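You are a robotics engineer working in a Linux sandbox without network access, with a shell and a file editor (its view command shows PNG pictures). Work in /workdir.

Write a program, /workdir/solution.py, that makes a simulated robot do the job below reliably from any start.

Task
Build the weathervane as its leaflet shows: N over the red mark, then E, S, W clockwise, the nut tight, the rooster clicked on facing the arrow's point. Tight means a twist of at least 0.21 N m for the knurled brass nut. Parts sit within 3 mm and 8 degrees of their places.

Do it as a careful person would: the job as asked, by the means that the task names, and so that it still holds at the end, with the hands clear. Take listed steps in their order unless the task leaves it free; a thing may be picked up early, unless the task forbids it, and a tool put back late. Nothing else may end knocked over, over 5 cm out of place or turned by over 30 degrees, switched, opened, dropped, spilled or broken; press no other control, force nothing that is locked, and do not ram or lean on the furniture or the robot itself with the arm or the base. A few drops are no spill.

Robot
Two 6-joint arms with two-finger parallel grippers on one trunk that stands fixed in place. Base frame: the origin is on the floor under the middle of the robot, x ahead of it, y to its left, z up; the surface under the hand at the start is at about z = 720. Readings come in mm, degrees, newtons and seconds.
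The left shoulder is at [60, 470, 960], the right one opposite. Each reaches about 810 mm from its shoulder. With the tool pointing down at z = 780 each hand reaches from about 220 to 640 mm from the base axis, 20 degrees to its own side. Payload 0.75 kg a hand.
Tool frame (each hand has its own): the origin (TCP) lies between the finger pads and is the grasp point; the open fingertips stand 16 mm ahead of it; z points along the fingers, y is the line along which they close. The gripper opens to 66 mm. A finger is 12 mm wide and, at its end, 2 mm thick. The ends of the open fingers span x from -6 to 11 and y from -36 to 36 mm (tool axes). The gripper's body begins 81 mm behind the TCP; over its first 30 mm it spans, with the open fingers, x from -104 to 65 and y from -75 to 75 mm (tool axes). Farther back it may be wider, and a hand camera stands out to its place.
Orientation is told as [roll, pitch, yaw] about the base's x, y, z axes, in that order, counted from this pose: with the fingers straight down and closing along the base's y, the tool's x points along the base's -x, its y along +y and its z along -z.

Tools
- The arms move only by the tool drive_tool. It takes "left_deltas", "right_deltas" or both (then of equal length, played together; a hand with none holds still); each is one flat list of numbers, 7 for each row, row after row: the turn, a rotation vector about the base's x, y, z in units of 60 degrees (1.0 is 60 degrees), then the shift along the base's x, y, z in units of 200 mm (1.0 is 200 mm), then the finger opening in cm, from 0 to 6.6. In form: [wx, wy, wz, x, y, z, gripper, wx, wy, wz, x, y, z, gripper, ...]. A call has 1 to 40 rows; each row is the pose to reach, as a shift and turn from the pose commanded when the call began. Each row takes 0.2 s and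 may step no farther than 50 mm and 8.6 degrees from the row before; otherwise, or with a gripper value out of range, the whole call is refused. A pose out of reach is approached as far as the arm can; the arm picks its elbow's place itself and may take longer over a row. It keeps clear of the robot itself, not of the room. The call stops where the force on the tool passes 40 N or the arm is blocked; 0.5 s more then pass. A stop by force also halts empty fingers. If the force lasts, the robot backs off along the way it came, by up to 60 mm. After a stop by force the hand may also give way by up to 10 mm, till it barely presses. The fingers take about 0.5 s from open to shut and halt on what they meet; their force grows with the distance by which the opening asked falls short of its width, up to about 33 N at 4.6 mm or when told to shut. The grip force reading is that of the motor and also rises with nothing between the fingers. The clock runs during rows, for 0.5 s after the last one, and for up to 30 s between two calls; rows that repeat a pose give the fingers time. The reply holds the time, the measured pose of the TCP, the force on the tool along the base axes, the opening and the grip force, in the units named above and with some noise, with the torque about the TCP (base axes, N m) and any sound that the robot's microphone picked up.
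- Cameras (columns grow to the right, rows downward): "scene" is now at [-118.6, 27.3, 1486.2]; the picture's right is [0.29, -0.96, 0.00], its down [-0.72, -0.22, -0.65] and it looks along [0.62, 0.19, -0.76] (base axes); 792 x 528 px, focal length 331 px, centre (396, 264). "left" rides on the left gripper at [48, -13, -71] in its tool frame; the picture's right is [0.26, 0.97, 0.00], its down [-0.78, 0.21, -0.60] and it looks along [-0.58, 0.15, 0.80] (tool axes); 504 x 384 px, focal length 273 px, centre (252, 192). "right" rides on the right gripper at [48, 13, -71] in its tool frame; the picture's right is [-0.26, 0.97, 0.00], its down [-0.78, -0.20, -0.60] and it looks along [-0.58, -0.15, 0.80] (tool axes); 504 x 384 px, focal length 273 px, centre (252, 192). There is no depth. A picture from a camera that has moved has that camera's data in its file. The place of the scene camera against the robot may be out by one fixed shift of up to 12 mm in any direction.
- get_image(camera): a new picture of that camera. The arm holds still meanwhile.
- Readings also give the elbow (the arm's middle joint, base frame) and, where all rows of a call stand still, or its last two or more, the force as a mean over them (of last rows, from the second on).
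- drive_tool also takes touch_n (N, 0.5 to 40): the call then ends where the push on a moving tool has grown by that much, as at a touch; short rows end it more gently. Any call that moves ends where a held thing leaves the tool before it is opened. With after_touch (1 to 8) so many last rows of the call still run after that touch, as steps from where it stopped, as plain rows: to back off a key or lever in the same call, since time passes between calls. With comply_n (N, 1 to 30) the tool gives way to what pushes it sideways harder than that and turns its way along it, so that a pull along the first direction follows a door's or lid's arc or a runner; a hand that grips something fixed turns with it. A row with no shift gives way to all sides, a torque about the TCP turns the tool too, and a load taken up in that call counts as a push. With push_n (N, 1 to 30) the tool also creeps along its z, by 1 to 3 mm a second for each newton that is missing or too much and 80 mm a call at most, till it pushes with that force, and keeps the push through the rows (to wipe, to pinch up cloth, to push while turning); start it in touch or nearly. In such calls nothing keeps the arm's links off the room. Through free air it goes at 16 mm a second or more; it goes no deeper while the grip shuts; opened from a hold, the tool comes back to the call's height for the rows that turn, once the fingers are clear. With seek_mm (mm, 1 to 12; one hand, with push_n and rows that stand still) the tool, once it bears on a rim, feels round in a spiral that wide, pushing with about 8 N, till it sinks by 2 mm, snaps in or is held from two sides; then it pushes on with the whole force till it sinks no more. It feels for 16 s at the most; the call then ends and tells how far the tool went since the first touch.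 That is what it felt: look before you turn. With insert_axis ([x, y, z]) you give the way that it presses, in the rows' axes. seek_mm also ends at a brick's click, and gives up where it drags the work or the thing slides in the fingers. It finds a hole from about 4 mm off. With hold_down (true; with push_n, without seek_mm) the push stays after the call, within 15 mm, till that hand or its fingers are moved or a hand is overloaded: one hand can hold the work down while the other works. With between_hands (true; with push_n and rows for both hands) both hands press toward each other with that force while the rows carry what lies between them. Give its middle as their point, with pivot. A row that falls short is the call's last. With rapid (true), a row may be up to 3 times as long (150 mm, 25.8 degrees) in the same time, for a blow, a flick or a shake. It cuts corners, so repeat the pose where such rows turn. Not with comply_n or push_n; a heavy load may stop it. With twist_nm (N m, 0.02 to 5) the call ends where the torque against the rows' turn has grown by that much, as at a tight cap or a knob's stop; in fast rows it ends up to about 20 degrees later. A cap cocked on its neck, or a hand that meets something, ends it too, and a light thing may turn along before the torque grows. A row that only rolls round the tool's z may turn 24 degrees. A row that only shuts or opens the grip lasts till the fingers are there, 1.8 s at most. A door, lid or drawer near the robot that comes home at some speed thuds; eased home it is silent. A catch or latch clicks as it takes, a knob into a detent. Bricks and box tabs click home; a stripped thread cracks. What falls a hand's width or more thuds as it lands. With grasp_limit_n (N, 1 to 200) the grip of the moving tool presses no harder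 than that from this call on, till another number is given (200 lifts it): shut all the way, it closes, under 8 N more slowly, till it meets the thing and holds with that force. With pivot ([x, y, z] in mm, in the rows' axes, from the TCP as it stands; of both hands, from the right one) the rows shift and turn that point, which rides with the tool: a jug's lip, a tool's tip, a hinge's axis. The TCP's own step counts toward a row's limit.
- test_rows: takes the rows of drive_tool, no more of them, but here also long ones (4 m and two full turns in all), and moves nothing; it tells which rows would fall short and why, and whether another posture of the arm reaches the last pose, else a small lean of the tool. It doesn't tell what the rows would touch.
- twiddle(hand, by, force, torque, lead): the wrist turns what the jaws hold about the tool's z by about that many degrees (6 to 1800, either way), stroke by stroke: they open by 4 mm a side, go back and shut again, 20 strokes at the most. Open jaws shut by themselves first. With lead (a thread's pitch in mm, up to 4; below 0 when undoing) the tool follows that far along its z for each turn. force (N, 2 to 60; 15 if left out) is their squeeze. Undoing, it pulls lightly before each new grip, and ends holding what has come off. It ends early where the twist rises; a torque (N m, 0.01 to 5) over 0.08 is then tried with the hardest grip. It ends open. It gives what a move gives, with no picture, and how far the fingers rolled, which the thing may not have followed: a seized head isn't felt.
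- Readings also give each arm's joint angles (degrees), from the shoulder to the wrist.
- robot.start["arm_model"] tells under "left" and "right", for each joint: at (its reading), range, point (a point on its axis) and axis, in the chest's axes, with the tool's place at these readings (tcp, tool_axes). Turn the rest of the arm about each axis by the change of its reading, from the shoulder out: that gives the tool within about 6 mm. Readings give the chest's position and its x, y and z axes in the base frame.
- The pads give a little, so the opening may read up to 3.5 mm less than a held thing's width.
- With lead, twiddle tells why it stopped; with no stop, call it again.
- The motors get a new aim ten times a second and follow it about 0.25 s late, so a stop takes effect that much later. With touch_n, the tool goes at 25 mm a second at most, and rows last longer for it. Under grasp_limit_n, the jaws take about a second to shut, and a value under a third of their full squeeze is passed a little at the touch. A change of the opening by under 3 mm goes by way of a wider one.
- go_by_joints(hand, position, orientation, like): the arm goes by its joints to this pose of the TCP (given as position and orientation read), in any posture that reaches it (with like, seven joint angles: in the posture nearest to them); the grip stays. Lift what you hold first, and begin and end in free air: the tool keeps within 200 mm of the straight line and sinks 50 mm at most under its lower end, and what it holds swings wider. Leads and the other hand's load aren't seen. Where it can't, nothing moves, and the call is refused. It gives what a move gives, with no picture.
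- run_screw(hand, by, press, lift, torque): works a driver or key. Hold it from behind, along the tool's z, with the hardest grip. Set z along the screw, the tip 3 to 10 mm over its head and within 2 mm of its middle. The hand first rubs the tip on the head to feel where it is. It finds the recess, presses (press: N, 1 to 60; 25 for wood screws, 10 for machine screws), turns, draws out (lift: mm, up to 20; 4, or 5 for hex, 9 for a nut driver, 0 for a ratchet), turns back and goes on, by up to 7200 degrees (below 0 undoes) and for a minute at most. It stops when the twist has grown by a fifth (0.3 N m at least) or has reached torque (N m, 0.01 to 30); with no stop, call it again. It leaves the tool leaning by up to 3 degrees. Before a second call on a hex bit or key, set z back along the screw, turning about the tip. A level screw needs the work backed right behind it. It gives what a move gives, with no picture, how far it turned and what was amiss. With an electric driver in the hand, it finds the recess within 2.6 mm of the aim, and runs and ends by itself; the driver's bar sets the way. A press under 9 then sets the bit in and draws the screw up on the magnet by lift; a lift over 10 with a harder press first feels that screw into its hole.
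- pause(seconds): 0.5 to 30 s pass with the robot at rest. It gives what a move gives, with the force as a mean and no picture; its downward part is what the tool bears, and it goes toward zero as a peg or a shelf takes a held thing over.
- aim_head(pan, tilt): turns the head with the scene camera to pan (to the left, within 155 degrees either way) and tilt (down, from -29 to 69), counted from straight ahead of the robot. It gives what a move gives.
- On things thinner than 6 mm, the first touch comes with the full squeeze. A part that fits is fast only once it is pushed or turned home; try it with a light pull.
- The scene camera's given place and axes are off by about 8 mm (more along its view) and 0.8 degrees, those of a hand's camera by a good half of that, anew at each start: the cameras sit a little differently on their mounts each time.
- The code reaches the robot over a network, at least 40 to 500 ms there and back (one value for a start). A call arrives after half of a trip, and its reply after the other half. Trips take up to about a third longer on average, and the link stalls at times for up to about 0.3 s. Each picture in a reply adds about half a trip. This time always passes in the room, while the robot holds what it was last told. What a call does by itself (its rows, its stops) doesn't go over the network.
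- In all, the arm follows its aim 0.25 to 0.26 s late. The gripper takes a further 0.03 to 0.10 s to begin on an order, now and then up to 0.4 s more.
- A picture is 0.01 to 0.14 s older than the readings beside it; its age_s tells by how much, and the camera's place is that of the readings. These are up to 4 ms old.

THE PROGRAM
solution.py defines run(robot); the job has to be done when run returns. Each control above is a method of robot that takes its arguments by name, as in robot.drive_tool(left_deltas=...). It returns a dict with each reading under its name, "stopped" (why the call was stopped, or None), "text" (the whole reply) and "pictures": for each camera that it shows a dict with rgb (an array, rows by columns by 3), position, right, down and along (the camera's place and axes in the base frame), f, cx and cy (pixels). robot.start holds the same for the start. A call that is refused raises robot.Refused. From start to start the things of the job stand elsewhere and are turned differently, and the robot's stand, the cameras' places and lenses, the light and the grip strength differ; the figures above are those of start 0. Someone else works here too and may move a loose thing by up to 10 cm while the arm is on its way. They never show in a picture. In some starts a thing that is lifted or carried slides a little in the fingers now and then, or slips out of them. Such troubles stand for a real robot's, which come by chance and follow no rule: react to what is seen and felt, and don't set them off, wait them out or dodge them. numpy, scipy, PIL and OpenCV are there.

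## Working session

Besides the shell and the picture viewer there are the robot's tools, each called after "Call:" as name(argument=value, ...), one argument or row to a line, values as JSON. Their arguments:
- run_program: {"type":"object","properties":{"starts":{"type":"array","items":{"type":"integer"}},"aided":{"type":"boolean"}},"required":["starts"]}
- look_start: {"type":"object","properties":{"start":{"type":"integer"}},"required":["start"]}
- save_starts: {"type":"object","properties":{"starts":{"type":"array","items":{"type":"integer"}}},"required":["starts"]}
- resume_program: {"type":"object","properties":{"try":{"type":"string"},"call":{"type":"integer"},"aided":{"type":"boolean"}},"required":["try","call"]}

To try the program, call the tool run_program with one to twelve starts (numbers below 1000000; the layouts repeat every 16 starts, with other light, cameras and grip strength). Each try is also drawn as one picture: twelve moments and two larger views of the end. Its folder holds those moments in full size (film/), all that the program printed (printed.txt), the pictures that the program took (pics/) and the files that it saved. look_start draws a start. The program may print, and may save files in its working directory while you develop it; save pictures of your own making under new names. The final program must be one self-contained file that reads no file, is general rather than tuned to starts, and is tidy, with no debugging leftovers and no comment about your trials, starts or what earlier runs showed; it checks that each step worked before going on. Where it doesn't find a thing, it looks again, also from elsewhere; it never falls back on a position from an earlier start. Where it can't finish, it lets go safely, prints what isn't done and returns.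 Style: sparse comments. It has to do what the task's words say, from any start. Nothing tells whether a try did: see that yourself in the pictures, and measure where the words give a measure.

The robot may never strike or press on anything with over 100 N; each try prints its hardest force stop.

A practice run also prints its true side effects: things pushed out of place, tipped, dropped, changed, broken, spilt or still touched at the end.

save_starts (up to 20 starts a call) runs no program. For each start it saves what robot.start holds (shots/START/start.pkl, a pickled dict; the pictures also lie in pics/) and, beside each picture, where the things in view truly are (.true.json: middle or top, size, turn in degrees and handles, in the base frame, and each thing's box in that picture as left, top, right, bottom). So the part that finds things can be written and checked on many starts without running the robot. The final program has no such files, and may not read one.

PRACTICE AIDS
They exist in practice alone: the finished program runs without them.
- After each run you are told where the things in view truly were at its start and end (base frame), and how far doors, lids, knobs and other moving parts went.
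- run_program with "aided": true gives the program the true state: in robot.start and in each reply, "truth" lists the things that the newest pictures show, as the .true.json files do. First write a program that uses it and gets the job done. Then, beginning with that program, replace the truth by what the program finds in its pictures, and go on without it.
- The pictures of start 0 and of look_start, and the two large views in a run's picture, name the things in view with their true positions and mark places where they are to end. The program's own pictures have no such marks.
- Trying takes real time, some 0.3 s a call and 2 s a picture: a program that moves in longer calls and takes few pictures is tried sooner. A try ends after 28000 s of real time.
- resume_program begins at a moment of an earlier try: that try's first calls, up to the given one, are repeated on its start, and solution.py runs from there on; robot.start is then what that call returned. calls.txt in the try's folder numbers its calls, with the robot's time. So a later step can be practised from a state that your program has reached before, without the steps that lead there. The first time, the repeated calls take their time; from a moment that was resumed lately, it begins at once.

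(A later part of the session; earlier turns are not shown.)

Call:
run_program(
  starts=[0,1,2,3,4,5,6,7],
  aided=true,
)

```text
start 0: the program ran to its end; ended at 1878 s after 689 calls; force stops 0; side effects: none; picture: runs/019_start0/film.png
truly, at the start (base frame, mm): weathervane base middle [490.0, 10.0, 831.0], turned -90.0 degrees; louvred cupola middle [555.0, 114.0, 755.0], turned 0.0 degrees; copper roof middle [555.0, 253.0, 746.0], turned -91.0 degrees; large copper ball middle [504.0, 182.0, 743.0], turned -177.0 degrees; compass cross middle [370.0, 180.0, 737.0], turned -90.0 degrees; small copper ball middle [267.0, -187.0, 730.0], turned -33.0 degrees; north letter middle [323.0, -120.0, 754.0], turned -90.0 degrees; east letter middle [385.0, -190.0, 754.0], turned -90.0 degrees; south letter middle [323.0, -190.0, 754.0], turned -90.0 degrees; west letter middle [385.0, -120.0, 754.0], turned -90.0 degrees; vane arrow middle [519.0, -204.0, 746.0], turned 76.0 degrees; knurled brass nut middle [351.0, -69.0, 736.0], turned -78.0 degrees; painted rooster middle [460.0, -149.0, 777.0], turned -90.0 degrees; grey parts board middle [420.0, 10.0, 730.0], turned -90.0 degrees
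truly, at the end (base frame, mm): weathervane base middle [352.0, 8.0, 831.0], turned -151.0 degrees; louvred cupola middle [352.0, 9.0, 775.0], turned -150.0 degrees; copper roof middle [352.0, 8.0, 818.0], turned -150.0 degrees; large copper ball middle [352.0, 8.0, 849.0], turned 33.0 degrees; compass cross middle [352.0, 8.0, 871.0], turned 119.0 degrees; small copper ball middle [352.0, 8.0, 889.0], turned 139.0 degrees; north letter middle [320.0, 66.0, 892.0], turned -60.0 degrees; east letter middle [410.0, 40.0, 892.0], turned -150.0 degrees; south letter middle [384.0, -49.0, 892.0], turned -63.0 degrees; west letter middle [294.0, -24.0, 892.0], turned -151.0 degrees; vane arrow middle [519.0, -204.0, 746.0], turned 76.0 degrees; knurled brass nut middle [352.0, 8.0, 906.0], turned -81.0 degrees; painted rooster middle [460.0, -149.0, 777.0], turned -90.0 degrees; long-staffed vintage flag cloth middle [624.0, 555.0, 1067.0]
truly, parts that move: table tool drawer slides from 0 (shut) to 300 (open) mm: 0 at the start, 0 to 0 on the way, 0 at the end
[168 541s 1632r] MOVED large ball true [513.0, 239.0, 743.0] yaw -177.0 tilt 0 z [729.0, 757.0] from [504.0, 182.0, 743.0]
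Setback: the large ball isn't where it was
[170 546s 1640r] MOVED large ball true [515.0, 249.0, 743.0] yaw -177.0 tilt 0 z [729.0, 757.0] from [514.0, 239.0, 743.0]
Setback: the N doesn't sit right
Setback: no way to bring the N within reach
Setback: no way to bring the N within reach
Setback: no way to bring the N within reach
Setback: no way to bring the N within reach
Setback: no way to bring the N within reach
Gave up: no way to bring the N within reach
689 calls ["the N isn't in its slot", "the arrow isn't on", "the rooster isn't on"]

start 1: the program ran to its end; ended at 2285 s after 849 calls; force stops 0; side effects: none; picture: runs/019_start1/film.png
truly, at the start (base frame, mm): weathervane base middle [488.0, 11.0, 831.0], turned -90.0 degrees; louvred cupola middle [544.0, 114.0, 755.0], turned 11.0 degrees; copper roof middle [502.0, 231.0, 746.0], turned -90.0 degrees; large copper ball middle [283.0, -11.0, 743.0], turned -15.0 degrees; compass cross middle [367.0, 180.0, 737.0], turned -90.0 degrees; small copper ball middle [369.0, -72.0, 739.0], turned 105.0 degrees; north letter middle [321.0, -120.0, 754.0], turned -90.0 degrees; east letter middle [383.0, -190.0, 754.0], turned -90.0 degrees; south letter middle [321.0, -190.0, 754.0], turned -90.0 degrees; west letter middle [383.0, -120.0, 754.0], turned -90.0 degrees; vane arrow middle [523.0, -149.0, 746.0], turned -90.0 degrees; knurled brass nut middle [410.0, -249.0, 736.0], turned -166.0 degrees; painted rooster middle [458.0, -149.0, 777.0], turned -90.0 degrees; grey parts board middle [418.0, 11.0, 730.0], turned -90.0 degrees; single flag base middle [640.0, 125.0, 741.0], turned -90.0 degrees
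truly, at the end (base frame, mm): weathervane base middle [401.0, 50.0, 831.0], turned -91.0 degrees; louvred cupola middle [401.0, 50.0, 775.0], turned -179.0 degrees; copper roof middle [401.0, 49.0, 818.0], turned 0.0 degrees; large copper ball middle [401.0, 49.0, 849.0], turned -74.0 degrees; compass cross middle [401.0, 49.0, 871.0], turned -91.0 degrees; small copper ball middle [400.0, 50.0, 889.0], turned 4.0 degrees; north letter middle [335.0, 50.0, 892.0], turned -2.0 degrees; east letter middle [426.0, 137.0, 731.0], turned 16.0 degrees; south letter middle [467.0, 48.0, 892.0], turned 0.0 degrees; west letter middle [400.0, -17.0, 892.0], turned -91.0 degrees; vane arrow middle [484.0, -74.0, 749.0], turned -59.0 degrees; knurled brass nut middle [401.0, 50.0, 906.0], turned 46.0 degrees; painted rooster middle [458.0, -149.0, 777.0], turned -90.0 degrees; long-staffed vintage flag cloth middle [624.0, 555.0, 1067.0]
truly, parts that move: table tool drawer slides from 0 (shut) to 300 (open) mm: 0 at the start, 0 to 0 on the way, 0 at the end
Setback: the fingers didn't get the cross
Setback: the arrow slipped out of the right hand
[223 737s 2084r] MOVED arrow true [492.0, -88.0, 749.0] yaw -59.0 tilt 8 z [719.0, 779.0] from [536.0, -119.0, 749.0]
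[224 739s 2089r] MOVED arrow true [486.0, -79.0, 749.0] yaw -59.0 tilt 8 z [719.0, 779.0] from [492.0, -88.0, 749.0]
[225 741s 2095r] MOVED arrow true [483.0, -72.0, 749.0] yaw -59.0 tilt 8 z [719.0, 779.0] from [486.0, -79.0, 749.0]
Setback: the E has shifted too far in the fingers
[714 1775s 3600r] MOVED E true [426.0, 137.0, 731.0] yaw 16.0 tilt 90 z [729.0, 734.0] from [399.0, 116.0, 948.0]
Setback: no way to bring the E within reach
Setback: no way to bring the E within reach
Setback: no way to bring the E within reach
Setback: no way to bring the E within reach
Gave up: no way to bring the E within reach
849 calls ["the E isn't in its slot", "the arrow isn't on", "the rooster isn't on"]

start 2: the program ran to its end; ended at 3482 s after 1039 calls; force stops 1, the hardest at 40 N; side effects: none; picture: runs/019_start2/film.png
truly, at the start (base frame, mm): weathervane base middle [451.0, 165.0, 831.0], turned -45.0 degrees; louvred cupola middle [350.0, 450.0, 746.0], turned 9.0 degrees; copper roof middle [305.0, 331.0, 746.0], turned -45.0 degrees; large copper ball middle [515.0, -131.0, 743.0], turned -7.0 degrees; compass cross middle [246.0, 201.0, 737.0], turned -45.0 degrees; small copper ball middle [541.0, 326.0, 730.0], turned 36.0 degrees; north letter middle [425.0, -45.0, 754.0], turned -45.0 degrees; east letter middle [518.0, -50.0, 754.0], turned -45.0 degrees; south letter middle [474.0, -94.0, 754.0], turned -45.0 degrees; west letter middle [468.0, -1.0, 754.0], turned -45.0 degrees; vane arrow middle [589.0, 77.0, 746.0], turned -45.0 degrees; knurled brass nut middle [353.0, -10.0, 736.0], turned 50.0 degrees; painted rooster middle [542.0, 32.0, 777.0], turned -45.0 degrees; grey parts board middle [401.0, 116.0, 730.0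], turned -45.0 degrees; single flag base middle [470.0, 364.0, 741.0], turned -45.0 degrees; small navy stick flag middle [464.0, 486.0, 723.0], turned -47.0 degrees
truly, at the end (base frame, mm): weathervane base middle [407.0, 99.0, 831.0], turned -64.0 degrees; louvred cupola middle [407.0, 99.0, 775.0], turned -65.0 degrees; copper roof middle [407.0, 99.0, 818.0], turned -65.0 degrees; large copper ball middle [407.0, 99.0, 849.0], turned -90.0 degrees; compass cross middle [407.0, 99.0, 871.0], turned 107.0 degrees; small copper ball middle [408.0, 99.0, 889.0], turned 12.0 degrees; north letter middle [343.0, 81.0, 892.0], turned 17.0 degrees; east letter middle [388.0, 162.0, 892.0], turned -73.0 degrees; south letter middle [511.0, 55.0, 731.0], turned -81.0 degrees; west letter middle [426.0, 36.0, 892.0], turned -73.0 degrees; vane arrow middle [407.0, 99.0, 934.0], turned -89.0 degrees; knurled brass nut middle [407.0, 99.0, 906.0], turned -20.0 degrees; painted rooster middle [371.0, 243.0, 735.0], turned -38.0 degrees; long-staffed vintage flag cloth middle [154.0, 656.0, 1067.0]; single flag base middle [470.0, 364.0, 741.0], turned -45.0 degrees
truly, parts that move: table tool drawer slides from 0 (shut) to 300 (open) mm: 0 at the start, 0 to 0 on the way, 0 at the end
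.0] from [418.0, 114.0, 783.0]
[990 3160s 6513r] MOVED roof true [422.0, 85.0, 830.0] yaw -44.0 tilt 13 z [804.0, 855.0] from [424.0, 116.0, 825.0]
[990 3160s 6513r] MOVED large ball true [428.0, 90.0, 860.0] yaw -69.0 tilt 13 z [841.0, 879.0] from [429.0, 117.0, 856.0]
[990 3160s 6513r] MOVED cross true [431.0, 93.0, 881.0] yaw 128.0 tilt 13 z [856.0, 907.0] from [431.0, 119.0, 877.0]
[990 3160s 6513r] MOVED small ball true [435.0, 96.0, 899.0] yaw 33.0 tilt 13 z [886.0, 912.0] from [434.0, 119.0, 895.0]
[990 3160s 6513r] MOVED E true [395.0, 150.0, 901.0] yaw -52.0 tilt 18 z [876.0, 927.0] from [425.0, 185.0, 897.0]
[990 3160s 6513r] MOVED W true [476.0, 45.0, 902.0] yaw -52.0 tilt 17 z [878.0, 927.0] from [446.0, 55.0, 900.0]
[990 3160s 6513r] MOVED nut true [437.0, 98.0, 915.0] yaw 0.0 tilt 13 z [904.0, 927.0] from [436.0, 120.0, 912.0]
[992 3164s 6523r] MOVED E true [390.0, 161.0, 892.0] yaw -71.0 tilt 4 z [867.0, 917.0] from [398.0, 155.0, 901.0]
[992 3164s 6523r] MOVED W true [432.0, 36.0, 892.0] yaw -71.0 tilt 4 z [867.0, 917.0] from [473.0, 45.0, 902.0]
[999 3184s 6551r] MOVED base true [396.0, 123.0, 842.0] yaw -64.0 tilt 14 z [729.0, 955.0] from [410.0, 98.0, 831.0]
[999 3184s 6551r] MOVED roof true [397.0, 119.0, 829.0] yaw -65.0 tilt 14 z [804.0, 854.0] from [410.0, 98.0, 818.0]
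[999 3184s 6551r] MOVED large ball true [394.0, 126.0, 859.0] yaw -91.0 tilt 14 z [840.0, 878.0] from [410.0, 98.0, 849.0]
[999 3184s 6551r] MOVED cross true [392.0, 131.0, 880.0] yaw 106.0 tilt 14 z [852.0, 909.0] from [410.0, 98.0, 871.0]
[999 3184s 6551r] MOVED small ball true [391.0, 134.0, 898.0] yaw 12.0 tilt 14 z [884.0, 911.0] from [411.0, 98.0, 889.0]
[999 3184s 6551r] MOVED E true [370.0, 197.0, 886.0] yaw -74.0 tilt 16 z [858.0, 914.0] from [390.0, 161.0, 892.0]
[999 3184s 6551r] MOVED W true [406.0, 74.0, 916.0] yaw -74.0 tilt 15 z [887.0, 945.0] from [432.0, 36.0, 892.0]
[999 3184s 6551r] MOVED nut true [388.0, 138.0, 914.0] yaw -19.0 tilt 14 z [903.0, 926.0] from [410.0, 98.0, 906.0]
[1001 3187s 6559r] MOVED E true [388.0, 162.0, 892.0] yaw -73.0 tilt 0 z [867.0, 917.0] from [370.0, 197.0, 886.0]
[1001 3187s 6559r] MOVED W true [426.0, 36.0, 892.0] yaw -73.0 tilt 0 z [867.0, 917.0] from [406.0, 74.0, 916.0]
Setback: the rooster is nowhere to be seen
Gave up: the rooster is nowhere to be seen
1039 calls ["the N isn't in its slot", "the E isn't in its slot", "the S isn't in its slot", "the W isn't in its slot", "the arrow isn't on", "the rooster isn't on"]

start 3: the program ran to its end; ended at 983 s after 309 calls; force stops 0; side effects: none; picture: runs/019_start3/film.png
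truly, at the start (base frame, mm): weathervane base middle [490.0, 61.0, 832.0], turned -88.0 degrees; louvred cupola middle [358.0, 13.0, 755.0], turned 27.0 degrees; copper roof middle [497.0, 278.0, 746.0], turned -88.0 degrees; large copper ball middle [370.0, 85.0, 743.0], turned -88.0 degrees; compass cross middle [366.0, 225.0, 737.0], turned -88.0 degrees; small copper ball middle [534.0, -30.0, 739.0], turned 16.0 degrees; north letter middle [328.0, -76.0, 754.0], turned -88.0 degrees; east letter middle [393.0, -143.0, 754.0], turned -88.0 degrees; south letter middle [330.0, -145.0, 754.0], turned -88.0 degrees; west letter middle [390.0, -73.0, 754.0], turned -88.0 degrees; vane arrow middle [370.0, -257.0, 737.0], turned 4.0 degrees; knurled brass nut middle [463.0, -179.0, 736.0], turned 166.0 degrees; painted rooster middle [466.0, -100.0, 777.0], turned -88.0 degrees; grey parts board middle [422.0, 57.0, 731.0], turned -88.0 degrees; single flag base middle [640.0, 125.0, 741.0], turned -90.0 degrees; long-staffed vintage flag cloth middle [624.0, 555.0, 1067.0]
truly, at the end (base frame, mm): weathervane base middle [340.0, 75.0, 831.0], turned -86.0 degrees; louvred cupola middle [506.0, 190.0, 755.0], turned -5.0 degrees; copper roof middle [484.0, 281.0, 746.0], turned -88.0 degrees; large copper ball middle [513.0, -137.0, 743.0], turned -37.0 degrees; compass cross middle [353.0, 228.0, 737.0], turned -88.0 degrees; small copper ball middle [522.0, -27.0, 739.0], turned 16.0 degrees; north letter middle [315.0, -72.0, 754.0], turned -88.0 degrees; east letter middle [380.0, -140.0, 754.0], turned -88.0 degrees; south letter middle [317.0, -142.0, 754.0], turned -88.0 degrees; west letter middle [377.0, -70.0, 754.0], turned -88.0 degrees; vane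 arrow middle [370.0, -257.0, 737.0], turned 4.0 degrees; knurled brass nut middle [451.0, -176.0, 736.0], turned 166.0 degrees; painted rooster middle [453.0, -97.0, 777.0], turned -88.0 degrees; grey parts board middle [408.0, 61.0, 730.0], turned -88.0 degrees; single flag base middle [640.0, 125.0, 741.0], turned -90.0 degrees; small navy stick flag middle [722.0, 215.0, 723.0], turned -92.0 degrees
truly, parts that move: table tool drawer slides from 0 (shut) to 300 (open) mm: 0 at the start, 0 to 0 on the way, 0 at the end
[106 394s 1173r] MOVED cupola true [506.0, 188.0, 755.0] yaw 0.0 tilt 0 z [729.0, 781.0] from [519.0, 185.0, 755.0]
[106 394s 1173r] MOVED roof true [484.0, 281.0, 746.0] yaw -88.0 tilt 0 z [729.0, 763.0] from [497.0, 278.0, 746.0]
[106 394s 1173r] MOVED large ball true [513.0, -136.0, 743.0] yaw -37.0 tilt 0 z [729.0, 757.0] from [524.0, -140.0, 743.0]
[106 394s 1173r] MOVED cross true [353.0, 228.0, 737.0] yaw -88.0 tilt 0 z [729.0, 745.0] from [366.0, 225.0, 737.0]
[106 394s 1173r] MOVED small ball true [522.0, -27.0, 739.0] yaw 16.0 tilt 0 z [729.0, 749.0] from [534.0, -30.0, 739.0]
[106 394s 1173r] MOVED N true [315.0, -72.0, 754.0] yaw -88.0 tilt 0 z [729.0, 779.0] from [328.0, -76.0, 754.0]
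[106 394s 1173r] MOVED E true [380.0, -140.0, 754.0] yaw -88.0 tilt 0 z [729.0, 779.0] from [393.0, -143.0, 754.0]
[106 394s 1173r] MOVED S true [317.0, -142.0, 754.0] yaw -88.0 tilt 0 z [729.0, 779.0] from [330.0, -145.0, 754.0]
[106 394s 1173r] MOVED W true [377.0, -70.0, 754.0] yaw -88.0 tilt 0 z [729.0, 779.0] from [390.0, -73.0, 754.0]
[106 394s 1173r] MOVED nut true [451.0, -176.0, 736.0] yaw 166.0 tilt 0 z [729.0, 743.0] from [463.0, -179.0, 736.0]
[106 394s 1173r] MOVED rooster true [453.0, -97.0, 777.0] yaw -88.0 tilt 0 z [729.0, 825.0] from [466.0, -100.0, 777.0]
[106 394s 1173r] MOVED board true [408.0, 61.0, 730.0] yaw -88.0 tilt 0 z [720.0, 741.0] from [422.0, 57.0, 731.0]
Setback: the roof isn't where it was
Setback: the fingers didn't get the cupola
Setback: the fingers didn't get the cupola
Setback: the fingers didn't get the cupola
Setback: the fingers didn't get the cupola
Gave up: the fingers didn't get the cupola
309 calls ["the cupola isn't on", "the roof isn't on", "the large ball isn't on", "the cross isn't on", "the small ball isn't on", "the nut isn't on", "the nut isn't tight", "the N isn't in its slot", "the E isn't in its slot", "the S isn't in its slot", "the W isn't in its slot", "the arrow isn't on", "the rooster isn't on"]

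start 4: the program ran to its end; ended at 1668 s after 646 calls; force stops 0; side effects: none; picture: runs/019_start4/film.png
truly, at the start (base frame, mm): weathervane base middle [478.0, 106.0, 831.0], turned -15.0 degrees; louvred cupola middle [306.0, 117.0, 755.0], turned -180.0 degrees; copper roof middle [536.0, 311.0, 746.0], turned 47.0 degrees; large copper ball middle [363.0, 44.0, 743.0], turned 134.0 degrees; compass cross middle [370.0, 280.0, 737.0], turned -90.0 degrees; small copper ball middle [259.0, -15.0, 730.0], turned 163.0 degrees; north letter middle [323.0, -20.0, 754.0], turned -90.0 degrees; east letter middle [385.0, -90.0, 754.0], turned -90.0 degrees; south letter middle [323.0, -90.0, 754.0], turned -90.0 degrees; west letter middle [385.0, -20.0, 754.0], turned -90.0 degrees; vane arrow middle [422.0, -76.0, 746.0], turned -93.0 degrees; knurled brass nut middle [265.0, 40.0, 727.0], turned -129.0 degrees; painted rooster middle [460.0, -49.0, 777.0], turned -90.0 degrees; grey parts board middle [420.0, 110.0, 730.0], turned -90.0 degrees; single flag base middle [640.0, 225.0, 741.0], turned -90.0 degrees
truly, at the end (base frame, mm): weathervane base middle [457.0, 165.0, 831.0], turned -46.0 degrees; louvred cupola middle [457.0, 165.0, 775.0], turned -46.0 degrees; copper roof middle [458.0, 165.0, 818.0], turned 44.0 degrees; large copper ball middle [458.0, 165.0, 849.0], turned 99.0 degrees; compass cross middle [458.0, 165.0, 871.0], turned -136.0 degrees; small copper ball middle [458.0, 166.0, 889.0], turned 111.0 degrees; north letter middle [411.0, 119.0, 892.0], turned 40.0 degrees; east letter middle [412.0, 213.0, 892.0], turned -46.0 degrees; south letter middle [506.0, 211.0, 892.0], turned 44.0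 degrees; west letter middle [504.0, 117.0, 892.0], turned -46.0 degrees; vane arrow middle [457.0, 165.0, 934.0], turned -46.0 degrees; knurled brass nut middle [457.0, 165.0, 906.0], turned 160.0 degrees; painted rooster middle [455.0, 166.0, 989.0], turned -46.0 degrees; long-staffed vintage flag cloth middle [623.0, 655.0, 1067.0]
truly, parts that move: table tool drawer slides from 0 (shut) to 300 (open) mm: 0 at the start, 0 to 0 on the way, 0 at the end
Setback: the nut doesn't sit right
Setback: the fingers didn't get the N
646 calls []

start 5: the program ran to its end; ended at 1538 s after 629 calls; force stops 0; side effects: none; picture: runs/019_start5/film.png
truly, at the start (base frame, mm): weathervane base middle [486.0, 16.0, 831.0], turned -89.0 degrees; louvred cupola middle [505.0, 137.0, 755.0], turned -89.0 degrees; copper roof middle [589.0, 258.0, 742.0], turned 91.0 degrees; large copper ball middle [494.0, 237.0, 743.0], turned -88.0 degrees; compass cross middle [365.0, 185.0, 737.0], turned -89.0 degrees; small copper ball middle [313.0, -50.0, 739.0], turned 78.0 degrees; north letter middle [321.0, -115.0, 754.0], turned -89.0 degrees; east letter middle [383.0, -185.0, 754.0], turned -89.0 degrees; south letter middle [321.0, -185.0, 754.0], turned -89.0 degrees; west letter middle [383.0, -115.0, 754.0], turned -89.0 degrees; vane arrow middle [523.0, -143.0, 746.0], turned -89.0 degrees; knurled brass nut middle [414.0, -245.0, 736.0], turned 10.0 degrees; painted rooster middle [458.0, -143.0, 777.0], turned -89.0 degrees; grey parts board middle [416.0, 16.0, 730.0], turned -89.0 degrees; single flag base middle [640.0, 125.0, 741.0], turned -90.0 degrees
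truly, at the end (base frame, mm): weathervane base middle [363.0, 11.0, 831.0], turned -76.0 degrees; louvred cupola middle [364.0, 11.0, 775.0], turned -75.0 degrees; copper roof middle [363.0, 11.0, 818.0], turned -165.0 degrees; large copper ball middle [363.0, 11.0, 849.0], turned -159.0 degrees; compass cross middle [363.0, 11.0, 871.0], turned 104.0 degrees; small copper ball middle [363.0, 11.0, 889.0], turned -9.0 degrees; north letter middle [299.0, -5.0, 892.0], turned 14.0 degrees; east letter middle [347.0, 74.0, 892.0], turned -76.0 degrees; south letter middle [427.0, 26.0, 892.0], turned 14.0 degrees; west letter middle [379.0, -53.0, 892.0], turned -76.0 degrees; vane arrow middle [364.0, 10.0, 934.0], turned -78.0 degrees; knurled brass nut middle [363.0, 11.0, 906.0], turned -93.0 degrees; painted rooster middle [364.0, 13.0, 988.0], turned -76.0 degrees; long-staffed vintage flag cloth middle [624.0, 555.0, 1067.0]
truly, parts that move: table tool drawer slides from 0 (shut) to 300 (open) mm: 0 at the start, 0 to 0 on the way, 0 at the end
Setback: the arrow doesn't sit right
629 calls []

start 6: the program ran to its end; ended at 1516 s after 473 calls; force stops 0; side effects: none; picture: runs/019_start6/film.png
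truly, at the start (base frame, mm): weathervane base middle [488.0, 133.0, 832.0], turned -88.0 degrees; louvred cupola middle [503.0, 253.0, 755.0], turned -88.0 degrees; copper roof middle [584.0, 368.0, 742.0], turned 72.0 degrees; large copper ball middle [264.0, 48.0, 734.0], turned -51.0 degrees; compass cross middle [362.0, 298.0, 737.0], turned -88.0 degrees; small copper ball middle [378.0, 180.0, 739.0], turned -128.0 degrees; north letter middle [326.0, -3.0, 755.0], turned -88.0 degrees; east letter middle [390.0, -71.0, 755.0], turned -88.0 degrees; south letter middle [328.0, -73.0, 755.0], turned -88.0 degrees; west letter middle [388.0, -1.0, 754.0], turned -88.0 degrees; vane arrow middle [529.0, -26.0, 746.0], turned -88.0 degrees; knurled brass nut middle [279.0, -72.0, 732.0], turned -143.0 degrees; painted rooster middle [464.0, -27.0, 777.0], turned -88.0 degrees; grey parts board middle [418.0, 130.0, 731.0], turned -88.0 degrees
truly, at the end (base frame, mm): weathervane base middle [420.0, 129.0, 831.0], turned -88.0 degrees; louvred cupola middle [420.0, 128.0, 775.0], turned 3.0 degrees; copper roof middle [420.0, 129.0, 818.0], turned -86.0 degrees; large copper ball middle [419.0, 129.0, 849.0], turned -34.0 degrees; compass cross middle [420.0, 129.0, 871.0], turned 178.0 degrees; small copper ball middle [420.0, 128.0, 889.0], turned -126.0 degrees; north letter middle [321.0, -2.0, 754.0], turned -88.0 degrees; east letter middle [385.0, -70.0, 754.0], turned -88.0 degrees; south letter middle [323.0, -72.0, 754.0], turned -88.0 degrees; west letter middle [383.0, 0.0, 754.0], turned -88.0 degrees; vane arrow middle [524.0, -26.0, 746.0], turned -88.0 degrees; knurled brass nut middle [270.0, -72.0, 733.0], turned -88.0 degrees; painted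 rooster middle [459.0, -27.0, 777.0], turned -88.0 degrees; long-staffed vintage flag cloth middle [624.0, 655.0, 1067.0]
truly, parts that move: table tool drawer slides from 0 (shut) to 300 (open) mm: 0 at the start, 0 to 0 on the way, 0 at the end
[90 493s 2035r] MOVED small ball true [350.0, 177.0, 739.0] yaw -117.0 tilt 0 z [729.0, 749.0] from [378.0, 180.0, 739.0]
[90 493s 2035r] MOVED nut true [270.0, -72.0, 733.0] yaw -88.0 tilt 90 z [715.0, 751.0] from [279.0, -72.0, 732.0]
Setback: no way to bring the small ball within reach
Setback: no way to bring the nut within reach
Setback: the nut is nowhere to be seen
Setback: no way to bring the nut within reach
Setback: no way to bring the nut within reach
Setback: no way to bring the nut within reach
Gave up: no way to bring the nut within reach
473 calls ["the nut isn't on", "the nut isn't tight", "the N isn't in its slot", "the E isn't in its slot", "the S isn't in its slot", "the W isn't in its slot", "the arrow isn't on", "the rooster isn't on"]

start 7: the program ran to its end; ended at 4274 s after 1134 calls; force stops 0; side effects: none; picture: runs/019_start7/film.png
truly, at the start (base frame, mm): weathervane base middle [490.0, 10.0, 831.0], turned -90.0 degrees; louvred cupola middle [507.0, 219.0, 755.0], turned 83.0 degrees; copper roof middle [604.0, 239.0, 743.0], turned 30.0 degrees; large copper ball middle [537.0, 107.0, 743.0], turned 159.0 degrees; compass cross middle [370.0, 180.0, 737.0], turned -90.0 degrees; small copper ball middle [266.0, -248.0, 730.0], turned 42.0 degrees; north letter middle [323.0, -120.0, 754.0], turned -90.0 degrees; east letter middle [385.0, -190.0, 754.0], turned -90.0 degrees; south letter middle [323.0, -190.0, 754.0], turned -90.0 degrees; west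 letter middle [385.0, -120.0, 754.0], turned -90.0 degrees; vane arrow middle [531.0, -177.0, 746.0], turned 94.0 degrees; knurled brass nut middle [452.0, -283.0, 727.0], turned -173.0 degrees; painted rooster middle [460.0, -149.0, 777.0], turned -90.0 degrees; grey parts board middle [420.0, 10.0, 730.0], turned -90.0 degrees; single flag base middle [640.0, 125.0, 741.0], turned -90.0 degrees
truly, at the end (base frame, mm): weathervane base middle [338.0, 10.0, 831.0], turned -115.0 degrees; louvred cupola middle [339.0, 10.0, 775.0], turned -26.0 degrees; copper roof middle [339.0, 11.0, 818.0], turned -115.0 degrees; large copper ball middle [339.0, 10.0, 849.0], turned 45.0 degrees; compass cross middle [339.0, 11.0, 871.0], turned -115.0 degrees; small copper ball middle [339.0, 10.0, 889.0], turned -163.0 degrees; north letter middle [279.0, 38.0, 892.0], turned -25.0 degrees; east letter middle [367.0, 70.0, 892.0], turned -115.0 degrees; south letter middle [398.0, -19.0, 892.0], turned -25.0 degrees; west letter middle [288.0, -115.0, 731.0], turned -27.0 degrees; vane arrow middle [531.0, -177.0, 746.0], turned 94.0 degrees; knurled brass nut middle [338.0, 10.0, 906.0], turned 93.0 degrees; painted rooster middle [460.0, -150.0, 777.0], turned -90.0 degrees; long-staffed vintage flag cloth middle [624.0, 555.0, 1067.0]
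truly, parts that move: table tool drawer slides from 0 (shut) to 300 (open) mm: 0 at the start, 0 to 0 on the way, 0 at the end
[125 496s 1482r] MOVED roof true [620.0, 290.0, 737.0] yaw 40.0 tilt 0 z [720.0, 754.0] from [604.0, 241.0, 743.0]
[126 496s 1484r] MOVED roof true [631.0, 324.0, 737.0] yaw 37.0 tilt 0 z [720.0, 754.0] from [620.0, 290.0, 737.0]
Setback: the roof isn't where it was
[127 502s 1492r] MOVED roof true [633.0, 330.0, 737.0] yaw 37.0 tilt 0 z [720.0, 754.0] from [631.0, 324.0, 737.0]
[448 1265s 2675r] MOVED W true [288.0, -115.0, 731.0] yaw -27.0 tilt 90 z [729.0, 734.0] from [325.0, -53.0, 890.0]
Setback: the W doesn't sit right
Setback: the W is nowhere to be seen
Setback: no way to bring the W within reach
Setback: the S is nowhere to be seen
Setback: no way to bring the W within reach
Setback: no way to bring the W within reach
Setback: the S is nowhere to be seen
Setback: the N is nowhere to be seen
Setback: no way to bring the W within reach
Setback: no way to bring the W within reach
Setback: no way to bring the W within reach
Setback: no way to bring the W within reach
Setback: the S isn't where it was
Gave up: the S isn't where it was
1134 calls ["the S isn't in its slot", "the W isn't in its slot", "the arrow isn't on", "the rooster isn't on"]
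```

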